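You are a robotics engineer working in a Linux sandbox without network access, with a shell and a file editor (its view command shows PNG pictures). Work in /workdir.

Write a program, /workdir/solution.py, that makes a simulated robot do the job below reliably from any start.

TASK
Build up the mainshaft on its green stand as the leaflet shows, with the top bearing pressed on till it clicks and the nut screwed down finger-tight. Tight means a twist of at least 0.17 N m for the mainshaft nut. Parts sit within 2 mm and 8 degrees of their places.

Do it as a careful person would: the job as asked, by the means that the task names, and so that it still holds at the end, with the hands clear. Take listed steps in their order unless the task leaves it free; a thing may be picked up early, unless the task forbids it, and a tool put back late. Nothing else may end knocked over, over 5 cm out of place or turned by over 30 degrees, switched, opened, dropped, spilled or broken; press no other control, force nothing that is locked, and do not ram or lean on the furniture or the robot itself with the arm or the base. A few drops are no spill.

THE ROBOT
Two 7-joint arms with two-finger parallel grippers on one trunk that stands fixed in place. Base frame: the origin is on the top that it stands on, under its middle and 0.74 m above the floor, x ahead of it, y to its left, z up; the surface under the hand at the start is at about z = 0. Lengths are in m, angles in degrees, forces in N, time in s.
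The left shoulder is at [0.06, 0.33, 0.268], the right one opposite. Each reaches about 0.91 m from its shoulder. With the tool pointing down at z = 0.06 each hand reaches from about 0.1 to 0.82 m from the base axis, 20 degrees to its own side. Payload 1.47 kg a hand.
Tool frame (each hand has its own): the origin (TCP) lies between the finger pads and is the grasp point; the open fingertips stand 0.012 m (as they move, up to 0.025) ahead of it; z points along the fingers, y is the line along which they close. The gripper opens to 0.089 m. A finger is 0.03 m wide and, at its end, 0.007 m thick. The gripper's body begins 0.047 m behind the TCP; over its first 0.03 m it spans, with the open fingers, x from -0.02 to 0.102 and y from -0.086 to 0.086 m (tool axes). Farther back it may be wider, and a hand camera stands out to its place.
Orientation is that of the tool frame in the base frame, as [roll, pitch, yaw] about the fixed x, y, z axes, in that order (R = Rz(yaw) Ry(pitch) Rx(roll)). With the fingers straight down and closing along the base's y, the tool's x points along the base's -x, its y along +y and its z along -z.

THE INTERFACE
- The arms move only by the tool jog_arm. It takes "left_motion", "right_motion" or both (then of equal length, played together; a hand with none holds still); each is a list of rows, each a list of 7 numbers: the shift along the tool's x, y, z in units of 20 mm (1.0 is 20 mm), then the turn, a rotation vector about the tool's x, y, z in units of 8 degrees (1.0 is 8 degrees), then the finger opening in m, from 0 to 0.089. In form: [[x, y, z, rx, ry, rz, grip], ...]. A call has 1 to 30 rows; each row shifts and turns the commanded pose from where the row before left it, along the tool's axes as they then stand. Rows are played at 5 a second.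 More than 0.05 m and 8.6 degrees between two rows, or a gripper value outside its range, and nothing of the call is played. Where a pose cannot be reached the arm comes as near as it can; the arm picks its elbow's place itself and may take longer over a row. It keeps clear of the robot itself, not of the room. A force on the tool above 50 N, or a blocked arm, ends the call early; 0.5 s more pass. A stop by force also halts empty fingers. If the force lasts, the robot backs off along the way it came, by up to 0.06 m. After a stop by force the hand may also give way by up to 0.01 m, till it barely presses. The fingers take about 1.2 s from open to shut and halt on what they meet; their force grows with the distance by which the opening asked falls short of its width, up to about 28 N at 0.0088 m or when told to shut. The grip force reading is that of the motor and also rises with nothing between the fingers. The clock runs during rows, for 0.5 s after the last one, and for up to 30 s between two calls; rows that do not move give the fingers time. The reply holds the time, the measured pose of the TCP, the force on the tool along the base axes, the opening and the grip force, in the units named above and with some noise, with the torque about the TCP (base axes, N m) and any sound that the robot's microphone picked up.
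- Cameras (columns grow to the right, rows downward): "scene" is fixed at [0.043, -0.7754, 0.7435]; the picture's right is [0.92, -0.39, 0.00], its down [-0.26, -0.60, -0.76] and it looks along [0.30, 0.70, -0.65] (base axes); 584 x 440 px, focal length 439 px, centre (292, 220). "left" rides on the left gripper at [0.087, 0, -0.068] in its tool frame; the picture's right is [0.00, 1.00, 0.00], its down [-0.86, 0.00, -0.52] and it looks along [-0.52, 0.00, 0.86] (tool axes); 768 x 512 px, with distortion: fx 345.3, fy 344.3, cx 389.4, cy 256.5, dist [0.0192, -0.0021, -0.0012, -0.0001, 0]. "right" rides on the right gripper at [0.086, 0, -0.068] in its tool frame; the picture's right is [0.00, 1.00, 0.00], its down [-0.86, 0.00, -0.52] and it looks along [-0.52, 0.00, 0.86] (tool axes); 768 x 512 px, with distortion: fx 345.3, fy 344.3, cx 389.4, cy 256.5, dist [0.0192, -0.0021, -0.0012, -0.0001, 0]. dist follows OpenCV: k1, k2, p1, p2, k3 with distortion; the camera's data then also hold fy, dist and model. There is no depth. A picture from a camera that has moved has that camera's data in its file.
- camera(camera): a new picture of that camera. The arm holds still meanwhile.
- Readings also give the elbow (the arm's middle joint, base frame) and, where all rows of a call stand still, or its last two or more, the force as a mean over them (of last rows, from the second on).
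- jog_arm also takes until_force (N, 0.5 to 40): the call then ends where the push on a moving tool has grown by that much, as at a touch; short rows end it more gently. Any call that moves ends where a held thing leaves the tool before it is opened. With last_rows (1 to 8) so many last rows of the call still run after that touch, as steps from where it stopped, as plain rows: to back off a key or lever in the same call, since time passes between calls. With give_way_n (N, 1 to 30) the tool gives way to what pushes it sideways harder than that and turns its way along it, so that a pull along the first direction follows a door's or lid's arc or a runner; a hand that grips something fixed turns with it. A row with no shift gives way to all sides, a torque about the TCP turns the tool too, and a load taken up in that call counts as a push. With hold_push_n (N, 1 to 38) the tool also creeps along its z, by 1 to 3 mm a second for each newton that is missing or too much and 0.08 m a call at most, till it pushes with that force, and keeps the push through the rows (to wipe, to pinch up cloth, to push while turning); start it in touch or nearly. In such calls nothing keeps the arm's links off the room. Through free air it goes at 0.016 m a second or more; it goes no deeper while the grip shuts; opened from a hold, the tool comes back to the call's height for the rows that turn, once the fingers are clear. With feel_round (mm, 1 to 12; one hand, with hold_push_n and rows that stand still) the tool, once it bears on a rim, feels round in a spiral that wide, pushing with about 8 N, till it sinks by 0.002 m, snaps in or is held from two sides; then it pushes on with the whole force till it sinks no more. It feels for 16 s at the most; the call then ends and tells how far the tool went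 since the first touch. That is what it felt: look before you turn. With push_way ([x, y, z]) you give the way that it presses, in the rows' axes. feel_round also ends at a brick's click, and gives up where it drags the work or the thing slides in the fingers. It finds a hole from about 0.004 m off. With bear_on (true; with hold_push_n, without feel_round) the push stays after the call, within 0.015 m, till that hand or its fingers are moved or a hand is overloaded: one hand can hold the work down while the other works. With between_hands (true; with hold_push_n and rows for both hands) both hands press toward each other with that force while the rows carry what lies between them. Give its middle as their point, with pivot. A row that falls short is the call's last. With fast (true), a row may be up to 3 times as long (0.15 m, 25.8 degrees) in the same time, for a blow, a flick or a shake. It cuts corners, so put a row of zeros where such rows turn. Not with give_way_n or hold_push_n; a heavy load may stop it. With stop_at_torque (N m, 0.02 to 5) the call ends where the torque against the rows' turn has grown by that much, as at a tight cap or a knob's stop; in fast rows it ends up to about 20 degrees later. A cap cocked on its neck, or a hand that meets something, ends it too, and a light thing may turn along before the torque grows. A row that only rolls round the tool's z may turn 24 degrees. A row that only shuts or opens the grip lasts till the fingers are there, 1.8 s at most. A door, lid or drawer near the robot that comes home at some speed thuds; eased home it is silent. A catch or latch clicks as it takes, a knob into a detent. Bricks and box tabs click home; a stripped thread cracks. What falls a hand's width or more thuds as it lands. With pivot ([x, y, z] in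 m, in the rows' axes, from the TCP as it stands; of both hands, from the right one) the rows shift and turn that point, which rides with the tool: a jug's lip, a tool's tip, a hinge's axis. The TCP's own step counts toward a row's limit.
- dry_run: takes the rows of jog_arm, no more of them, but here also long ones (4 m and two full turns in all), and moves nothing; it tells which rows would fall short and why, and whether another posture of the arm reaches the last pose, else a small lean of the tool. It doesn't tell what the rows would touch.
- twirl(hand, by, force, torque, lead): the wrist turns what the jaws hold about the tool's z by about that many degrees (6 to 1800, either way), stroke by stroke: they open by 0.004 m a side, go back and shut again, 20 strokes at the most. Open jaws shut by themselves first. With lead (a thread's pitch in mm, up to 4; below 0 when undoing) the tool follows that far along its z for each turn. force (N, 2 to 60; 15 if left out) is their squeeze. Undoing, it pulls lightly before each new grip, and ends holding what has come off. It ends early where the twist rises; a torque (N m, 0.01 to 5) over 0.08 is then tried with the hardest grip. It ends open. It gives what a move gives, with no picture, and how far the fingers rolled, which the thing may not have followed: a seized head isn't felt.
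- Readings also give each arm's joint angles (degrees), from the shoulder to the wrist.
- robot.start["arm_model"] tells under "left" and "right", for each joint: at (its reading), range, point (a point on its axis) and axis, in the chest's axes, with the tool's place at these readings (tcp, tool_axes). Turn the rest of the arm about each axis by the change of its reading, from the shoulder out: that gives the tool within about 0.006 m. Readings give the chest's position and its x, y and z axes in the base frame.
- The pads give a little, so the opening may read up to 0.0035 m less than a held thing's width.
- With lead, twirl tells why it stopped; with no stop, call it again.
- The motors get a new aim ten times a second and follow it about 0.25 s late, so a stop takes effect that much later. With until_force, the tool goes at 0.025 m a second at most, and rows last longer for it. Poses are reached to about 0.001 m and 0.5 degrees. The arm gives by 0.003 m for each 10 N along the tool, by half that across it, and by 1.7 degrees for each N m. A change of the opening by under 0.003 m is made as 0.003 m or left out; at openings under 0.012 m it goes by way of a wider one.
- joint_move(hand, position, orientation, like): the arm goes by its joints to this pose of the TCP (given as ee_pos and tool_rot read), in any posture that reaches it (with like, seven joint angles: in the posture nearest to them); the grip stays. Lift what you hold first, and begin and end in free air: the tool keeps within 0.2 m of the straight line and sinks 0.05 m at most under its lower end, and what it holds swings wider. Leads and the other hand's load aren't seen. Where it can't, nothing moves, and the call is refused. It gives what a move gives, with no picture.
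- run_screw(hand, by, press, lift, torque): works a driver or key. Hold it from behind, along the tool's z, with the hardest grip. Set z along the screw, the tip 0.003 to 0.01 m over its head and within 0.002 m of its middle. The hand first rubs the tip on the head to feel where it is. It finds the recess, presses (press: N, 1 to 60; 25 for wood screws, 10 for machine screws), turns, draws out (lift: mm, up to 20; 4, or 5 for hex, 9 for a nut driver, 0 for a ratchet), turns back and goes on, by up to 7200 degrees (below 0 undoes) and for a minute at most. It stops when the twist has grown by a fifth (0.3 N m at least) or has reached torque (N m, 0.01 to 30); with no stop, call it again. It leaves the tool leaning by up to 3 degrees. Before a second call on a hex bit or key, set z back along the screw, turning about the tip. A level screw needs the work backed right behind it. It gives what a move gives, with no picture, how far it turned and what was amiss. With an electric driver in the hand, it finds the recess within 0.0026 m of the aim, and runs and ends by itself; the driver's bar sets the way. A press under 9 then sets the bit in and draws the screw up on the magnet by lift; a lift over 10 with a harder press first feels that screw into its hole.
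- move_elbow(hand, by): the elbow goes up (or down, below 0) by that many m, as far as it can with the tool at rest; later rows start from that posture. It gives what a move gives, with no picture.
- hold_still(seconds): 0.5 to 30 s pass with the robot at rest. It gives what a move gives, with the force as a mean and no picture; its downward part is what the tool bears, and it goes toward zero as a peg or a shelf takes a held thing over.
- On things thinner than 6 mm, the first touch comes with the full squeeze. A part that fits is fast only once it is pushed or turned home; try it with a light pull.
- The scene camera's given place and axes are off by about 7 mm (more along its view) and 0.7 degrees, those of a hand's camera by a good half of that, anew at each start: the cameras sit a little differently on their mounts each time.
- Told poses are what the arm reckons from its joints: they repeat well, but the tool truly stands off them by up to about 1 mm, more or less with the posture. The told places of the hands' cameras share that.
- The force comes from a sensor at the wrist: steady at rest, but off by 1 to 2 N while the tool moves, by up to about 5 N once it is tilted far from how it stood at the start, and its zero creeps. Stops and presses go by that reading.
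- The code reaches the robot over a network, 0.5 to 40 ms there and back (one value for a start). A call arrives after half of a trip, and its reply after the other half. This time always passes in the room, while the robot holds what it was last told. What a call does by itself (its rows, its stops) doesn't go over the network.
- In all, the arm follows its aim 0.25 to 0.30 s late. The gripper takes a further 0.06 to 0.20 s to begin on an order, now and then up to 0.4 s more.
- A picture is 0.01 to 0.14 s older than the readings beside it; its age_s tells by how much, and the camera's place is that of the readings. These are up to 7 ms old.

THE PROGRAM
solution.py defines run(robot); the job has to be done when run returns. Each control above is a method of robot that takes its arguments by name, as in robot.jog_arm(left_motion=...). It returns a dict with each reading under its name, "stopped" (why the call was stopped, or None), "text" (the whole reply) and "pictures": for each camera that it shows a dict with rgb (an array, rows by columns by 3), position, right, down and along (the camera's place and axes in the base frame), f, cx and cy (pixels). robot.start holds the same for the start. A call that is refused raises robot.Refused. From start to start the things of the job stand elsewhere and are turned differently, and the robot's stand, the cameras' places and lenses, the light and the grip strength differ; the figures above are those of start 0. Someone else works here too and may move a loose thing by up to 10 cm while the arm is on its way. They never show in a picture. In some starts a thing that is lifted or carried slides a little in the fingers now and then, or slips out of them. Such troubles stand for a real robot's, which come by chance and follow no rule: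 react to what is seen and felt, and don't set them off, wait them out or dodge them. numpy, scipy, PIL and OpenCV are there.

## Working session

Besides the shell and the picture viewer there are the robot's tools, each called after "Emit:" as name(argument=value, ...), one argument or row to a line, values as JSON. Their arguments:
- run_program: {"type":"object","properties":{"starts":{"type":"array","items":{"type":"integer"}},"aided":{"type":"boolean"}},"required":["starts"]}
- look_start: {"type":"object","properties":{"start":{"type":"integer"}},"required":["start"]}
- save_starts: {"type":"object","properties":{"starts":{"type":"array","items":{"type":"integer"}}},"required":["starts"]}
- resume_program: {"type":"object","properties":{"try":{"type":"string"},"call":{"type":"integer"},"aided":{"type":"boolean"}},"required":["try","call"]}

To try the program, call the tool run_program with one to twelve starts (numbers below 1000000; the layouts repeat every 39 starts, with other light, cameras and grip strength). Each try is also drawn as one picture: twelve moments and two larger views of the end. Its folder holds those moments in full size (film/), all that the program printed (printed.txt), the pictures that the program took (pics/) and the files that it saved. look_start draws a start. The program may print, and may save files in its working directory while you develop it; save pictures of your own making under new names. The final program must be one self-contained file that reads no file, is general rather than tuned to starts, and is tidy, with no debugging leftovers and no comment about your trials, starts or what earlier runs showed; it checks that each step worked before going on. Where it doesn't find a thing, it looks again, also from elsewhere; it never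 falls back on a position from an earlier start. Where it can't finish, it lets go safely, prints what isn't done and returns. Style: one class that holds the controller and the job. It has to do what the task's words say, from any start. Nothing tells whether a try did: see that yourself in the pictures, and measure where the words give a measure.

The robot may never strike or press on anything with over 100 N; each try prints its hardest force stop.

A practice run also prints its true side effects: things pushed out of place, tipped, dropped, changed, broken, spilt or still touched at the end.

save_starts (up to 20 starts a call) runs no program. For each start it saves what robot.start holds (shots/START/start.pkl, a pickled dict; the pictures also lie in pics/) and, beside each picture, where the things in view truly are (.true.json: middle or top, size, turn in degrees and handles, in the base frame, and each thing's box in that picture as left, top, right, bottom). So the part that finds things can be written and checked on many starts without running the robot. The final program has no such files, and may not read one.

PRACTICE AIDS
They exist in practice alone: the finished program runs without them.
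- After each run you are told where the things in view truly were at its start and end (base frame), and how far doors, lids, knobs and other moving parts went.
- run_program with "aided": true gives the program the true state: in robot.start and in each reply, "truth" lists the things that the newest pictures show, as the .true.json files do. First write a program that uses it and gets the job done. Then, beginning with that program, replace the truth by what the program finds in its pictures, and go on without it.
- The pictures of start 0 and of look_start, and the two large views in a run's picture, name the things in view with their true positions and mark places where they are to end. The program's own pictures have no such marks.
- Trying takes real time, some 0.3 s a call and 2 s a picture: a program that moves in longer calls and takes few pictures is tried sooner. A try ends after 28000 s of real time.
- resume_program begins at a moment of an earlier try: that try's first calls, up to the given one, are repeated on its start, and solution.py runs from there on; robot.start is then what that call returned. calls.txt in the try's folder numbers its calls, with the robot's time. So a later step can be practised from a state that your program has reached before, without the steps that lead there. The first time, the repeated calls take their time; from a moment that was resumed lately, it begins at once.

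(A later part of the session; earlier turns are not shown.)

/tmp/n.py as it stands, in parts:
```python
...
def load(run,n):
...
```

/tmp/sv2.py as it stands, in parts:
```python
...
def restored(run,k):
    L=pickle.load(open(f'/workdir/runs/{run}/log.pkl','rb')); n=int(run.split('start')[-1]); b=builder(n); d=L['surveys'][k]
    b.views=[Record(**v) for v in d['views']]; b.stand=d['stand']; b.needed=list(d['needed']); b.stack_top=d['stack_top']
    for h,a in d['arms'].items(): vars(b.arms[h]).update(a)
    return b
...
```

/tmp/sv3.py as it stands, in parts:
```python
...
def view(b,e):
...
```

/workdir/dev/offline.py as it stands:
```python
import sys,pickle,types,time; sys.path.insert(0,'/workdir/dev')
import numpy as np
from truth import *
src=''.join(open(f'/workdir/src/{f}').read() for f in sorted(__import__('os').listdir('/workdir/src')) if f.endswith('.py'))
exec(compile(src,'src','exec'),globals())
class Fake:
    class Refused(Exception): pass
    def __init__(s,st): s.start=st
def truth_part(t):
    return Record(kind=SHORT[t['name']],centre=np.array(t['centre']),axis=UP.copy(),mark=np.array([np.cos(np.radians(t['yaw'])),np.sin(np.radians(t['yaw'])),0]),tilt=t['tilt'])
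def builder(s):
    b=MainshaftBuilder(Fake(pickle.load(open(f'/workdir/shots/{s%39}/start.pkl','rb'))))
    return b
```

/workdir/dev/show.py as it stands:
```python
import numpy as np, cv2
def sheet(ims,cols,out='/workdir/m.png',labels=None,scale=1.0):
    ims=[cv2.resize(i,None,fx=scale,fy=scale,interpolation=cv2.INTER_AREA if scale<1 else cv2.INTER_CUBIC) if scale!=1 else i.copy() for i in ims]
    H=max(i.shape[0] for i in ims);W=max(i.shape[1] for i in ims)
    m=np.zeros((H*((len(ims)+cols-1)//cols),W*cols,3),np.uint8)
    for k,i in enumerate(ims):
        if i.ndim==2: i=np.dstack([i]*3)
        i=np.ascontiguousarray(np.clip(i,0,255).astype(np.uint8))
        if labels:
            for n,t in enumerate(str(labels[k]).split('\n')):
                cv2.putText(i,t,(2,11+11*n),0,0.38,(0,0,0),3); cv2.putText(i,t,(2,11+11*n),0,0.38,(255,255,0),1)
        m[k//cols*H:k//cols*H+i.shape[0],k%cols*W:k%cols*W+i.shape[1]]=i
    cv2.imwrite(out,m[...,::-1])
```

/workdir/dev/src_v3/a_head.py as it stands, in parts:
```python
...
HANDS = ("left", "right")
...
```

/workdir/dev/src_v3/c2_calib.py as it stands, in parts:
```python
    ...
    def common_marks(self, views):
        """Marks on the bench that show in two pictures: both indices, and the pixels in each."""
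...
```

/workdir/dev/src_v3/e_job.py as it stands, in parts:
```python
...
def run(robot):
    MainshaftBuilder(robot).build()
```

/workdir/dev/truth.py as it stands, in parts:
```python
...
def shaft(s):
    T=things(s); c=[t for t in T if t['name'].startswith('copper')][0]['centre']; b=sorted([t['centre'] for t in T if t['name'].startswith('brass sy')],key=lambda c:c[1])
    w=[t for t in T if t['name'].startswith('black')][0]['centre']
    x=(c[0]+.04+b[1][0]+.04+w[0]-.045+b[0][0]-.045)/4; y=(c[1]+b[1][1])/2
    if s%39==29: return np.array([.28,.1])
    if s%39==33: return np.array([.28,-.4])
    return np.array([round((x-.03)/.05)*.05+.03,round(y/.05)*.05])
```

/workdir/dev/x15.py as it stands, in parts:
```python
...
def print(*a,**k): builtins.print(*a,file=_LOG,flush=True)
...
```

```bash
cd /workdir; cat /tmp/sv3.py; cat dev/x15.py; ls runs/*/log.pkl | wc -l; ls runs/*/log.pkl | tail -40 | tr '\n' ' '; cat src/c1_views.py
```

```text
import sys,json; sys.path.insert(0,'/workdir/dev'); sys.path.insert(0,'/tmp')
from sv2 import *
def real_views(run,like):
    b=restored(like,0); T={int(l.split()[0]):float(l.split()[1]) for l in open(f'/workdir/runs/{run}/calls.txt')}; V=[]
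    for f in sorted(glob.glob(f'/workdir/runs/{run}/pics/*.json'),key=lambda f:int(f.split('/')[-1].split('_')[0])):
        n=int(f.split('/')[-1].split('_')[0]); d=json.load(open(f)); h=f.split('_')[-1][:-5]
        if h=='scene' or n==0 or n not in T: continue
        V.append((n,T[n],h,d,f))
    return b,V
def view(b,e):
    n,t,h,d,f=e; eye,axes=np.array(d['position']),np.array([d['right'],d['down'],d['along']])
    v=Record(hand=h,rgb=cv2.imread(f[:-4]+'png')[...,::-1].copy(),told=(eye,axes),focal=np.array([d['f'],d['fy']]),centre=np.array([d['cx'],d['cy']]),dist=np.array(d['dist']),t=t,n=n)
    v.eye,v.axes=b.mounted(v,b.arms[h].mount); A=Rotation.from_matrix(axes.T@GAZE).as_matrix()
    q,_=b.postures(h,(eye-A@LENS)[None],A[None],(0,-30,30),(0,-70,70))
    if len(q):
        q=q[np.argmin(np.abs(q[:,2])+np.abs(q[:,4]))]; o=HANDS[h=='left']; b.joints=lambda name:b.arms[name].rest if hasattr(b.arms[name],'rest') else MainshaftBuilder.joints(b,name)
        m,r=b.blockers(h,q[None]); v.blockers=(m[0],r)
    else: v.blockers=NOTHING
    return v
if __name__=='__main__':
    for run,like in (('062_start243','063_start243'),('062_start245','063_start245')):
        b,V=real_views(run,like); print(run,' '.join('%d%s:%.0f/z%.0f'%(n,h[0],t,d['position'][2]*100) for n,t,h,d,f in V if t<95 or (740 if '243' in run else 1060)<t))


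# ---- logged job
import pickle, time, builtins
_LOG=open('log.txt','w')
def print(*a,**k): builtins.print(*a,file=_LOG,flush=True)
np.set_printoptions(suppress=True,precision=1,linewidth=220)
class X(MainshaftBuilder):
    def report(s,tag,h):
        r=s.state; st=r['stopped']
        if st: st='TOUCH' if 'as much as was asked' in st else st
        ex=[l for l in r['text'].split('\n') if not any(l.startswith(k) for k in ('time','left_','right_','chest','left joints','right joints','stopped','hardest','stops so'))]
        print(' ',tag,h[0],' '.join('%.1f'%(v*1000) for v in r[h+'_ee_pos']),st or '','F',r[h+'_force'],r[h+'_torque'][2],'w',r[h+'_gripper_width'],r[h+'_grasp_force'],ex or '')
    def peek(s,h):
        if 'truth' not in s.robot.start: return
        import sys,os; sys.path.insert(0,'/workdir/dev'); import truth as TR
        S=TR.shaft(int(os.getcwd().split('start')[-1])); held=s.arms[h].held; p,R=s.pose(h)
        T=[t for t in s.robot.camera(camera=h)['truth'] if TR.SHORT.get(t['name'])==held.kind and t['centre'][2]>0.06 and abs(t['centre'][2]-p[2])<0.05]
        for t in T:
            d=np.r_[np.array(t['centre'][:2])-S,t['centre'][2]-(p+R@held.centre)[2]]*1000
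            print('     PEEK',held.kind,h[0],'off',d,'tool xy',(R.T@(d*(1,1,0)))[:2],'tilt',t['tilt'],'yaw',t['yaw'])
    def note(s,r):
        if r['stopped'] and 'as much as was asked' not in r['stopped']: print('  STOP',r['time'],r['stopped'])
        h=[l for l in r['text'].splitlines() if l.startswith('heard')]
        if h: print('  ',h,r['time'])
        return MainshaftBuilder.note(s,r)
    def report_fit(s,tag,f,p):
        v=p.view; c=s.project(v,f.centre); R=int(min(345*0.05/max((f.centre-v.eye)@v.axes[2],0.05),200))
        lo=np.clip(c-R,0,(760,500)).astype(int); w=Record(**vars(v)); w.rgb=v.rgb[lo[1]:lo[1]+2*R,lo[0]:lo[0]+2*R].copy(); w.centre=v.centre-lo
        s.fits.append((tag,dict(vars(f)),dict(vars(w)),s.state['time']))
        print('  #%d'%(len(s.fits)-1),tag,f.kind,f.centre*1000,'tilt %.0f score %.2f'%(s.angle(f.axis,UP),f.score))
    def study(s):
        s.surveys.append(dict(views=[dict(vars(v)) for v in s.views],stand=s.stand,needed=list(s.needed),stack_top=s.stack_top,arms={h:dict(mount=a.mount,grey=a.grey,shaft=a.shaft,over_shaft=a.over_shaft) for h,a in s.arms.items()}))
        MainshaftBuilder.study(s)
        print('survey',len(s.views),'views',s.state['time'],{h:(a.over_shaft,a.mount*1000) for h,a in s.arms.items()},len(s.boards),'boards')
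        print('  '+'; '.join('%s %.0f %.0f %.0f t%.0f %.2f'%(p.kind,*p.centre*1000,s.angle(p.axis,UP),p.score) for p in s.parts))
    def measure_held(s,h):
        held=s.arms[h].held; a,b=held.centre,held.axis
        MainshaftBuilder.measure_held(s,h)
        print('     held',a*1000,'->',held.centre*1000,'pitch %.1f -> %.1f'%tuple(np.degrees(np.arctan2(-v[0],-v[2])) for v in (b,held.axis)))
    def checkpoint(s,tag):
        d={k:v for k,v in vars(s).items() if k not in('robot','views','fits','surveys','dbg','state','first_look')}
        d['arms']={h:dict(vars(a),held=a.held and vars(a.held)) for h,a in s.arms.items()}; d['parts']=[vars(p) for p in s.parts]; d['boards']=[vars(p) for p in s.boards]
        pickle.dump(d,open('ck_%07.1f_%s.pkl'%(s.state['time'],tag),'wb'))
    def do_step(s,name,seat):
        s.checkpoint('step_'+name); return MainshaftBuilder.do_step(s,name,seat)
    def lead_down(s,h,seat):
        s.checkpoint('lead_'+s.arms[h].held.kind); return MainshaftBuilder.lead_down(s,h,seat)
def restore(robot,f,cls=None):
    x=(cls or X).__new__(cls or X); d=pickle.load(open(f,'rb')); vars(x).update(d); x.robot=robot; x.state=robot.start; x.views=[]; x.fits=[]; x.surveys=[]
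    x.arms={h:Record(**dict(a,held=a['held'] and Record(**a['held']))) for h,a in d['arms'].items()}; x.parts=[Record(**p) for p in d['parts']]; x.boards=[Record(**p) for p in d['boards']]
    return x
class Q(X):
    def close_on(s,h,part,pose):
        print('  want',pose.place*1000,'part',part.centre*1000); return X.close_on(s,h,part,pose)
    def build(s):
        import os
        n=int(os.getcwd().split('start')[-1])
        s.survey()
        name,near={243:('nut',(0.458,-0.076)),245:('nut',(0.479,0.292)),247:('needle',(0.13,-0.39))}[n]
        s.stack_top=0.108
        for p in s.parts:
            if p.kind==name and np.linalg.norm(p.centre[:2]-near)<0.03:
                try: s.put_down(s.take(p))
                except RuntimeError as e: print('Mishap',e); s.recover()
                break
        s.needed=s.needed[-5:]; s.mishaps=1
        if n!=247: s.survey()
def run(robot):
    x=Q(robot); x.fits=[]; x.surveys=[]
    try: x.build()
    finally: pickle.dump(dict(fits=x.fits,surveys=x.surveys),open('log.pkl','wb'))
136
runs/051_start1106/log.pkl runs/051_start1111/log.pkl runs/051_start1116/log.pkl runs/051_start1121/log.pkl runs/051_start1126/log.pkl runs/052_start1106/log.pkl runs/052_start1111/log.pkl runs/052_start1126/log.pkl runs/052_start1131/log.pkl runs/052_start1136/log.pkl runs/052_start1141/log.pkl runs/052_start1146/log.pkl runs/052_start1151/log.pkl runs/053_start1131/log.pkl runs/053_start1141/log.pkl runs/053_start1157/log.pkl runs/053_start1163/log.pkl runs/055_start1131/log.pkl runs/055_start1153/log.pkl runs/055_start1160/log.pkl runs/055_start1177/log.pkl runs/056_start1131/log.pkl runs/057_start1301/log.pkl runs/057_start1302/log.pkl runs/057_start1303/log.pkl runs/058_start1302/log.pkl runs/058_start1304/log.pkl runs/060_start1319/log.pkl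 runs/060_start1321/log.pkl runs/060_start1330/log.pkl runs/060_start1333/log.pkl runs/061_start1330/log.pkl runs/061_start1338/log.pkl runs/061_start1345/log.pkl runs/061_start1352/log.pkl runs/061_start1401/log.pkl runs/061_start1412/log.pkl runs/063_start243/log.pkl runs/063_start245/log.pkl runs/063_start247/log.pkl     # ------------------------------------------------------------------ pictures

    def blockers(self, hand, q):
        """Middles and radii of the balls that can hide the bench from this hand's camera."""
        fixed = [(x, y, z, radius * 1.05) for x, y, radius, top in (*self.body_posts(), *self.stand_posts())
                 if radius < 0.1 for z in np.arange(0, top - 0.6 * radius, radius)]
        fixed += [(-0.005 - 0.22 * rise, 0, 0.1 + rise, 0.027) for rise in np.arange(0, 0.4, 0.03)]
        middles, radii = [np.tile(np.array(fixed)[:, :3], (len(q), 1, 1))], [np.array(fixed)[:, 3]]
        for name, arm in self.arms.items():
            points, about, tcp, axes = self.chain(name, q if name == hand else np.tile(self.joints(name), (len(q), 1)))
            links, links_r = self.link_balls(name, points, about, NEAR_BALLS + ELBOW_BALLS + FAR_BALLS)
            fist, fist_r = self.hand_balls(name, tcp, axes, arm.opening)
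            kept = (np.linalg.norm(fist[0] - tcp[0] - axes[0] @ LENS, axis=1) > 0.05) | (name != hand)
            middles += [links, fist[:, kept]]
            radii += [links_r, np.maximum(fist_r[kept], 0.004 + fist_r[kept] * 0.9)]
        return np.concatenate(middles, axis=1), np.concatenate(radii)

    @staticmethod
    def hidden(eye, points, middles, radii):
        """Which of the points lie behind a ball, as seen from the eye."""
        rays, offsets = points - eye, middles - eye
        length = np.linalg.norm(rays, axis=-1, keepdims=True)
        along = (rays / length) @ offsets.T
        return ((along > 0) & (along < length) & ((offsets ** 2).sum(axis=1) - along ** 2 < radii ** 2)).any(axis=-1)

    def shoot(self, camera):
        """A new picture with its camera's data as they are told."""
        shot = self.robot.camera(camera=camera)["pictures"][camera]
        eye, axes = np.array(shot["position"]), np.array([shot["right"], shot["down"], shot["along"]])
        return Record(hand=camera, rgb=np.asarray(shot["rgb"]), eye=eye, axes=axes, told=(eye, axes), blockers=NOTHING,
                      focal=np.array([shot["f"], shot.get("fy", shot["f"])]), centre=np.array([shot["cx"], shot["cy"]]),
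                      dist=np.array(shot.get("dist", np.zeros(5))))

    def picture(self, hand):
        """A new picture of a hand's camera, with the camera's true place and with what hides the bench."""
        view, (middles, radii) = self.shoot(hand), self.blockers(hand, self.joints(hand)[None])
        view.posture, view.blockers = self.joints(hand), (middles[0], radii)
        view.eye, view.axes = self.mounted(view, self.arms[hand].mount)
        return view

    @staticmethod
    def mounted(view, mount):
        """The camera's place and axes, set right by the shift and turn of its mount."""
        eye, axes = view.told
        return eye + mount[:3] @ axes, Rotation.from_rotvec(mount[3:]).as_matrix() @ axes

    @staticmethod
    def project(view, points):
        """Pixels at which the points show."""
        local = (points - view.eye) @ view.axes.T
        depth = np.maximum(local[..., 2], 1e-3)
        x, y = np.clip(local[..., 0] / depth, -2, 2), np.clip(local[..., 1] / depth, -2, 2)
        k1, k2, p1, p2, k3 = view.dist
        square = x * x + y * y
        scale = 1 + square * (k1 + square * (k2 + square * k3))
        return view.centre + view.focal * np.stack([x * scale + 2 * p1 * x * y + p2 * (square + 2 * x * x),
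                                                    y * scale + 2 * p2 * x * y + p1 * (square + 2 * y * y)], axis=-1)

    @staticmethod
    def rays(view, pixels):
        """Unit rays through these pixels, in the camera's axes."""
        matrix = np.array([[view.focal[0], 0, view.centre[0]], [0, view.focal[1], view.centre[1]], [0, 0, 1]])
        flat = cv2.undistortPoints(np.reshape(pixels, (-1, 1, 2)).astype(float), matrix, view.dist)[:, 0]
        return np.c_[flat, np.ones(len(flat))] / np.sqrt(1 + (flat ** 2).sum(axis=1, keepdims=True))

    @staticmethod
    def sample(image, pixels):
        """The image's values at these pixels."""
        count = pixels.size // 2
        padded = np.zeros((count // 256 + 1, 256, 2), np.float32)
        padded.reshape(-1, 2)[:count] = pixels.reshape(-1, 2)
        values = cv2.remap(image, padded, None, cv2.INTER_LINEAR, borderMode=cv2.BORDER_REPLICATE)
        return values.reshape(-1, *image.shape[2:])[:count].reshape(*pixels.shape[:-1], *image.shape[2:])

    def shows(self, view, points):
        """Which of the points are in the picture, with nothing of the robot or the stand before them."""
        pixels = self.project(view, points)
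        inside = ((pixels > 3) & (pixels < np.array(view.rgb.shape[1::-1]) - 4)).all(axis=-1)
        return inside & ~self.hidden(view.eye, points, *view.blockers)

    @staticmethod
    def grid(low, high, step, height):
        """Points of a level grid; rows run along x, columns along y."""
        x, y = np.meshgrid(np.arange(low[0], high[0], step), np.arange(low[1], high[1], step), indexing="ij")
        return np.stack([x, y, np.full(x.shape, float(height))], axis=-1)

    def from_above(self, view, image, points):
        """The image as it lies on a level grid, and where the grid is in sight."""
        coarse = self.shows(view, points[::4, ::4]).astype(np.uint8)
        seen = cv2.erode(coarse, np.ones((2, 2), np.uint8), anchor=(0, 0)).repeat(4, axis=0).repeat(4, axis=1)
        return self.sample(image, self.project(view, points)), seen[:len(points), :points.shape[1]] > 0

    def look_over(self, hand, cells, height, most, enough=0.04):
        """Takes the pictures that together show these points of the bench best; returns them."""
        arm, views = self.arms[hand], []
        spots = self.grid(cells.min(axis=0) - 0.1, cells.max(axis=0) + 0.11, 0.1, height).reshape(-1, 3)
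        spots[:, :2] += self.random.uniform(-0.03, 0.03, (len(spots), 2))
        spots = spots[(np.linalg.norm((spots - arm.point[0])[:, :2], axis=1) < 0.55) & (spots[:, 0] > 0)]
        if not len(spots):
            return views
        bearings = np.degrees(np.arctan2(*(spots - arm.point[0])[:, 1::-1].T))
        axes = np.array([self.down(bearing + yaw, pitch) for bearing in bearings
                         for yaw, pitch in ((180, -25), (180, 0), (90, -20), (-90, -20), (30, -25), (-30, -25))])
        q, _ = self.postures(hand, spots.repeat(6, axis=0) - axes @ LENS, axes)
        q = q[(np.abs(q[:, [3, 4, 6]]) < (165, 60, 165)).all(axis=1)]
        if len(q):
            q = q[self.clearance(hand, q, floor=0.06) > 0.035]
        if not len(q):
            return views
        (middles, radii), (_, _, places, axes) = self.blockers(hand, q), self.chain(hand, q)
        worth = np.zeros((len(q), len(cells)))
        for i, eye in enumerate(places + axes @ LENS):
            local = (cells - eye) @ axes[i] @ GAZE.T
            inside = (np.abs(local[:, :2]) < local[:, 2:] * (1.0, 0.64)).all(axis=1)
            worth[i] = inside * ~self.hidden(eye, cells, middles[i], radii + 0.004) * self.unit(eye - cells)[:, 2] ** 4
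        need = np.ones(len(cells))
        while len(views) < most and (worth @ need).max() > enough * len(cells) ** 0.5 * 10:
            best = np.argmax(worth @ need / (1 + np.abs(q - self.joints(hand)).max(axis=1) / 800))
            if self.travel(hand, q[best]):
                views.append(self.picture(hand))
                need *= 1 - 0.85 * worth[best]
            worth[best] = 0
        return views

    # ------------------------------------------------------ the stand and the shaft

    def green_plate(self, view):
        """The place in a picture that is most like the stand's green square, and how like it is."""
        points = self.grid((0.05, -0.65), (0.48, 0.4), 0.002, 0.01)
        rgb, seen = self.from_above(view, cv2.GaussianBlur(view.rgb.astype(np.float32), (0, 0), 1.2), points)
        seen[[0, -1]] = seen[:, [0, -1]] = False
        red, green, blue = np.moveaxis(rgb + 6, -1, 0)
        mask = ((green > 1.12 * red) & (green > 1.03 * blue)).astype(np.float32)
        inside, outside = mask * seen, np.maximum(mask, ~seen).astype(np.float32)

        def band(image, small, large):
            sums = [cv2.boxFilter(image, -1, (side, side), normalize=False, borderType=cv2.BORDER_REPLICATE)
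                    for side in (small, large)]
            return (sums[1] - sums[0]) / (large ** 2 - small ** 2)

        likeness = band(inside, 29, 49) - 2 * band(outside, 53, 63)
        best = np.unravel_index(np.argmax(likeness), likeness.shape)
        return points[best][:2], likeness[best]

    def find_stand(self):
        """Looks for the stand from more and more places, till several pictures agree on where it is."""
        from_afar, seen = self.green_plate(self.shoot("scene")), []

        def support(place):
            return (sum(max(likeness - 0.3, 0) for other, likeness in seen + [from_afar]
                        if np.linalg.norm(other - place) < 0.04)
                    - 0.3 * sum(np.linalg.norm(other[:2] - place) < 0.04 for _, other in self.refuted))

        for attempt in range(5):
            for hand in ("right", "left"):
                middle = np.array([0.27, -self.arms[hand].side * (0.12, 0.33)[attempt % 2]])
                cells = self.grid(middle - 0.12, middle + 0.13, 0.04, 0).reshape(-1, 3)
                seen += map(self.green_plate, self.look_over(hand, cells, 0.42, 1 + attempt // 2, 0))
                place, likeness = max(seen, key=lambda pair: support(pair[0]) + 0.1 * pair[1], default=(None, 0))
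                if likeness > 0.6 - 0.05 * attempt and support(place) > 0.7 - 0.1 * attempt:
                    self.stand = place
                    return
        raise RuntimeError("the green stand was not found")

    def circle_shaft(self, hand):
        """Pictures of the shaft from all sides, for which only the wrist turns."""
        arm = self.arms[hand]
        arm.shaft = self.stand
        plans = self.shaft_plans(hand, Record(centre=np.zeros(3), axis=-UP), 0.16)
        arm.watch, views = plans[0].hover if len(plans) > 10 else None, []
        for wrist in np.arange(-150, 151, 60) if arm.watch is not None else ():
            if self.travel(hand, np.r_[arm.watch[:6], wrist]):
                views.append(self.picture(hand))
        return views
```

```bash
cd /workdir; cat dev/fits.py; cat dev/ed.py; ls runs/062_start243 | head; ls runs/062_start243/pics | head -8; head -30 runs/062_start243/calls.txt | cut -c1-200
```

```text
import sys; sys.path.insert(0,'/workdir/dev')
from sv import *
from show import sheet
def getfits(run):
    L=pickle.load(open(glob.glob(f'/workdir/runs/{run}/log.pkl')[0],'rb'))
    return [(tag,Record(**f),Record(**v),t) for tag,f,v,t in L['fits']],L
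if __name__=='__main__':
    b=builder(0); ims=[];labs=[]
    for arg in sys.argv[1:]:
        run,ids=arg.split(':'); F,_=getfits(run)
        for i in (range(len(F)) if ids=='all' else [k for k in range(len(F)) if ids in F[k][0]+' '+F[k][1].kind] if not ids[0].isdigit() else map(int,ids.split(','))):
            tag,f,v,t=F[i]; ims.append(draw(b,f,Record(view=v),220,R=min(v.rgb.shape[0]/2,345*1.0*max(KINDS[f.kind].width,0.036)/((f.centre-v.eye)@v.axes[2])))); labs.append('%s #%d %s %s\n%.2f z%.1f t%.0f'%(run.split('start')[-1],i,tag,f.kind,f.score,f.centre[2]*1000,b.angle(f.axis,UP)))
    sheet(ims,6,labels=labs)
def sub(f,a,b):
    f='/workdir/src/'+f+'.py'; s=open(f).read(); assert s.count(a)==1,(f,a,s.count(a)); open(f,'w').write(s.replace(a,b))
def between(f,a,b,new):
    f='/workdir/src/'+f+'.py'; s=open(f).read(); i=s.index(a); j=s.index(b,i); open(f,'w').write(s[:i]+new+s[j:])
calls.txt
film
film.png
pics
printed.txt
solution.py
000_left.json
000_left.png
000_right.json
000_right.png
000_scene.json
000_scene.png
001_scene.json
001_scene.png
1 0.0 s camera
2 2.6 s joint_move
3 4.0 s joint_move
4 4.0 s camera
5 5.5 s joint_move
6 5.5 s camera
7 7.2 s joint_move
8 7.2 s camera
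9 10.0 s joint_move
10 11.2 s joint_move
11 11.2 s camera
12 12.5 s joint_move
13 12.5 s camera
14 14.8 s joint_move
15 14.8 s camera
16 17.3 s joint_move
17 17.3 s camera
18 18.7 s joint_move
19 18.7 s camera
20 21.9 s joint_move
21 25.5 s joint_move
22 25.5 s camera
23 27.4 s joint_move
24 27.4 s camera
25 29.3 s joint_move
26 29.3 s camera
27 31.2 s joint_move
28 31.2 s camera
29 33.1 s joint_move
30 33.1 s camera
```

```bash
cd /workdir; cat > /tmp/cal1.py <<'E'
import sys; sys.path.insert(0,'/tmp')
from sv3 import *
from multiprocessing import Pool
np.set_printoptions(suppress=True,precision=1,linewidth=200)
def get(run):
    cv2.setNumThreads(1)
    out=[]
    try:
        if run=='real243':
            b=restored('063_start243',0); V=[Record(**v) for v in pickle.load(open('/tmp/views_243_13.pkl','rb'))]
        else:
            b=restored(run,0); V=b.views
    except Exception as e: return out
    for h in HANDS:
        W=[v for v in V if v.hand==h]
        if len(W)<3 or not hasattr(W[0],'told'): continue
        for v in W: v.eye,v.axes=v.told
        marks=b.common_marks(W)
        out.append(dict(run=run,hand=h,marks=marks,views=[{k:x for k,x in vars(v).items() if k not in('rgb','blockers')} for v in W],exact=6*b.arms[h].over_shaft,mount=b.arms[h].mount))
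    return out
if __name__=='__main__':
    runs=['real243']+sorted(r.split('/')[-2] for r in glob.glob('/workdir/runs/*/log.pkl'))[-44:]
    R=sum(Pool(2).map(get,runs,1),[]); pickle.dump(R,open('/tmp/marks.pkl','wb')); print(len(R))
E
time python /tmp/cal1.py
```

```text
8
real	0m13.142s
user	0m16.924s
sys	0m4.383s
```

```bash
cd /workdir; ls -la runs/06*/log.pkl runs/05[5-8]*/log.pkl; python - <<'E'
import sys; sys.path.insert(0,'/tmp')
from sv3 import *
import traceback
try: b=restored('061_start1330',0)
except Exception: traceback.print_exc()
E
cat dev/sv.py | head -30; df -h /workdir | tail -1
```

```text
-rw-r--r-- 1 agent agent 55561905 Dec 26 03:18 runs/055_start1131/log.pkl
-rw-r--r-- 1 agent agent 52616711 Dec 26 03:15 runs/055_start1153/log.pkl
-rw-r--r-- 1 agent agent 54080667 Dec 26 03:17 runs/055_start1160/log.pkl
-rw-r--r-- 1 agent agent 61704563 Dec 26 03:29 runs/055_start1177/log.pkl
-rw-r--r-- 1 agent agent  9407243 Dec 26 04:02 runs/056_start1131/log.pkl
-rw-r--r-- 1 agent agent  1190392 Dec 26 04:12 runs/057_start1301/log.pkl
-rw-r--r-- 1 agent agent   527441 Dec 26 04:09 runs/057_start1302/log.pkl
-rw-r--r-- 1 agent agent   285272 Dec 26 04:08 runs/057_start1303/log.pkl
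-rw-r--r-- 1 agent agent  3660565 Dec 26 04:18 runs/058_start1302/log.pkl
-rw-r--r-- 1 agent agent  1627310 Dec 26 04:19 runs/058_start1304/log.pkl
-rw-r--r-- 1 agent agent 61206555 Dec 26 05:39 runs/060_start1319/log.pkl
-rw-r--r-- 1 agent agent 64065477 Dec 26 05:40 runs/060_start1321/log.pkl
-rw-r--r-- 1 agent agent 71727717 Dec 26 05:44 runs/060_start1330/log.pkl
-rw-r--r-- 1 agent agent 59971495 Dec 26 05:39 runs/060_start1333/log.pkl
-rw-r--r-- 1 agent agent 56010727 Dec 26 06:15 runs/061_start1330/log.pkl
-rw-r--r-- 1 agent agent 51102700 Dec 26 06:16 runs/061_start1338/log.pkl
-rw-r--r-- 1 agent agent 65871443 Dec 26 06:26 runs/061_start1345/log.pkl
-rw-r--r-- 1 agent agent 54711165 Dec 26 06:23 runs/061_start1352/log.pkl
-rw-r--r-- 1 agent agent 41257023 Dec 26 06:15 runs/061_start1401/log.pkl
-rw-r--r-- 1 agent agent 41616012 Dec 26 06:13 runs/061_start1412/log.pkl
-rw-r--r-- 1 agent agent 40323768 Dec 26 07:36 runs/063_start243/log.pkl
-rw-r--r-- 1 agent agent 54554778 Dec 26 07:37 runs/063_start245/log.pkl
-rw-r--r-- 1 agent agent 33778598 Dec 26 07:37 runs/063_start247/log.pkl
import glob
from offline import *
def load(s,run=None):
    f=sorted(glob.glob(f'/workdir/runs/{run or "*"}_start{s}/survey.pkl'))[-1]
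    d=pickle.load(open(f,'rb'))
    b=builder(s); b.stand=d['stand']; b.views=d['views']
    T={}
    for v in b.views:
        for t in v.truth or []: T[(t['name'],tuple(np.round(t['centre'],3)))]=t
    for t in things(s): T[(t['name'],tuple(np.round(t['centre'],3)))]=t
    b.truth=list(T.values())
    return b
import os
def calibrated(s,run=None):
    f=sorted(glob.glob(f'/workdir/runs/{run or "*"}_start{s}/survey.pkl'))[-1].replace('survey.pkl','mounts.pkl')
    b=load(s,run)
    if not os.path.exists(f):
        for h in HANDS:
            V=sorted([v for v in b.views if v.hand==h],key=lambda v:v.tag!='circle'); n=sum(v.tag=='circle' for v in V)
            if V: b.calibrate(h,V,n if '017_' not in f else 0)
        pickle.dump({h:b.arms[h].mount for h in HANDS},open(f,'wb'))
    for h,m in pickle.load(open(f,'rb')).items(): b.arms[h].mount=m
    for h in HANDS:
        V=[v for v in b.views if v.hand==h]
        if V: b.arms[h].grey=b.bench_grey(V)
    for v in b.views: v.eye,v.axes=b.mounted(v,b.arms[v.hand].mount)
    return b
def draw(b,part,patch,size=200,R=None):
    v=patch.view; axes=np.c_[part.mark,np.cross(part.axis,part.mark),part.axis]
    c=b.project(v,part.centre); R=R or 345*0.75*max(KINDS[part.kind].width,0.03)/((part.centre-v.eye)@v.axes[2])+6
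/dev/vda        252G   29G   53G  35% /Traceback (most recent call last):
  File "<stdin>", line 4, in <module>
  File "/tmp/sv2.py", line 4, in restored
    L=pickle.load(open(f'/workdir/runs/{run}/log.pkl','rb')); n=int(run.split('start')[-1]); b=builder(n); d=L['surveys'][k]
                                                                                                             ~~~~~~~~~~~~^^^
IndexError: list index out of range
```

```bash
cd /workdir; cat dev/offline.py | head -30; cat dev/truth.py | head -30; cat > /tmp/cal1.py <<'E'
import sys,json; sys.path.insert(0,'/tmp')
from sv3 import *
import truth as TR
from multiprocessing import Pool
np.set_printoptions(suppress=True,precision=1,linewidth=200)
def first_survey(run):
    n=int(run.split('start')[-1]); b=builder(n%39); b.stand=np.array(TR.shaft(n))
    C=[l.split() for l in open(f'/workdir/runs/{run}/calls.txt')]
    end=min(int(c[0]) for c in C if c[3] in('dry_run','jog_arm') and float(c[1])>40)
    V=[]
    for f in sorted(glob.glob(f'/workdir/runs/{run}/pics/*.json'),key=lambda f:int(f.split('/')[-1].split('_')[0])):
        k=int(f.split('/')[-1].split('_')[0]); h=f.split('_')[-1][:-5]
        if h=='scene' or k==0 or k>end: continue
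        V.append((k,0,h,json.load(open(f)),f))
    out={}
    for h in HANDS:
        W=[e for e in V if e[2]==h and abs(e[3]['position'][2]-0.42)>0.01]
        look=[e for e in W if abs(e[3]['position'][2]-0.30)<0.006]
        circ=[e for e in W if look and e[0]<look[0][0]]
        out[h]=([view(b,e) for e in circ+look],len(circ))
    return b,out
def get(run):
    cv2.setNumThreads(1); out=[]
    b,S=first_survey(run)
    for h,(W,n) in S.items():
        if len(W)<3: continue
        marks=b.common_marks(W)
        out.append(dict(run=run,hand=h,marks=marks,views=[{k:x for k,x in vars(v).items() if k not in('rgb','blockers')} for v in W],exact=n))
    return out
if __name__=='__main__':
    runs=sorted(r.split('/')[-1] for r in glob.glob('/workdir/runs/06[2]_start*')+glob.glob('/workdir/runs/059_start*')+glob.glob('/workdir/runs/054_start*') if os.path.isdir(r))
    R=sum(Pool(2).map(get,runs,1),[]); pickle.dump(R,open('/tmp/marks.pkl','wb')); print([(r['run'][-3:],r['hand'][0],len(r['views']),r['exact'],len(r['marks'])) for r in R])
E
time python /tmp/cal1.py
```

```text
import sys,pickle,types,time; sys.path.insert(0,'/workdir/dev')
import numpy as np
from truth import *
src=''.join(open(f'/workdir/src/{f}').read() for f in sorted(__import__('os').listdir('/workdir/src')) if f.endswith('.py'))
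exec(compile(src,'src','exec'),globals())
class Fake:
    class Refused(Exception): pass
    def __init__(s,st): s.start=st
def truth_part(t):
    return Record(kind=SHORT[t['name']],centre=np.array(t['centre']),axis=UP.copy(),mark=np.array([np.cos(np.radians(t['yaw'])),np.sin(np.radians(t['yaw'])),0]),tilt=t['tilt'])
def builder(s):
    b=MainshaftBuilder(Fake(pickle.load(open(f'/workdir/shots/{s%39}/start.pkl','rb'))))
    return b
import json,numpy as np
SHORT={'copper thrust ring':'copper','needle bearing':'needle','red-ringed gear':'red','brass synchro ring':'brass','synchro hub':'hub','grooved shift sleeve':'shift','blue-ringed gear':'blue','yellow-ringed gear':'yellow','distance sleeve':'spacer','green-ringed gear':'green','mainshaft bearing':'bearing','black lock washer':'washer','mainshaft nut':'nut'}
def things(s):
    T={}
    for c in ['scene','left','right']:
        for t in json.load(open(f'/workdir/shots/{s%39}/pics/000_{c}.true.json'))['things']:
            T[(t['name'],tuple(t['centre']))]=t
    return list(T.values())
def shaft(s):
    T=things(s); c=[t for t in T if t['name'].startswith('copper')][0]['centre']; b=sorted([t['centre'] for t in T if t['name'].startswith('brass sy')],key=lambda c:c[1])
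    w=[t for t in T if t['name'].startswith('black')][0]['centre']
    x=(c[0]+.04+b[1][0]+.04+w[0]-.045+b[0][0]-.045)/4; y=(c[1]+b[1][1])/2
    if s%39==29: return np.array([.28,.1])
    if s%39==33: return np.array([.28,-.4])
    return np.array([round((x-.03)/.05)*.05+.03,round(y/.05)*.05])
[('198', 'l', 14, 6, 6238), ('198', 'r', 12, 6, 5145), ('202', 'l', 14, 6, 5854), ('202', 'r', 12, 6, 4216), ('205', 'l', 14, 6, 5497), ('205', 'r', 11, 6, 4331), ('211', 'l', 14, 6, 6191), ('211', 'r', 12, 6, 5391), ('213', 'l', 14, 6, 6669), ('213', 'r', 12, 6, 4708), ('217', 'l', 13, 6, 5909), ('217', 'r', 11, 6, 4188), ('218', 'l', 14, 6, 5074), ('218', 'r', 12, 6, 5694), ('220', 'l', 14, 6, 6467), ('220', 'r', 12, 6, 4282), ('224', 'l', 14, 6, 6662), ('224', 'r', 10, 6, 4094), ('227', 'l', 14, 6, 5690), ('227', 'r', 11, 6, 4027), ('229', 'l', 5, 0, 510), ('229', 'r', 13, 6, 5029), ('232', 'l', 14, 6, 6131), ('232', 'r', 13, 6, 5935), ('234', 'l', 14, 6, 6909), ('234', 'r', 12, 6, 4353), ('235', 'l', 14, 6, 6189), ('235', 'r', 11, 6, 5106), ('236', 'l', 14, 6, 5315), ('236', 'r', 11, 6, 4691), ('238', 'l', 14, 6, 6003), ('238', 'r', 12, 6, 4668), ('239', 'l', 14, 6, 6596), ('239', 'r', 13, 6, 5636), ('240', 'l', 14, 6, 6951), ('240', 'r', 11, 6, 3894), ('242', 'l', 14, 6, 5277), ('242', 'r', 12, 6, 5317), ('243', 'l', 5, 0, 755), ('243', 'r', 13, 6, 5563), ('245', 'l', 14, 6, 6422), ('245', 'r', 12, 6, 4197), ('246', 'l', 14, 6, 5967), ('246', 'r', 11, 6, 3738), ('247', 'l', 14, 6, 5442), ('247', 'r', 12, 6, 4919), ('248', 'l', 14, 6, 5566), ('248', 'r', 11, 6, 4158)]
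real	1m23.435s
user	2m20.993s
sys	0m18.864s
```

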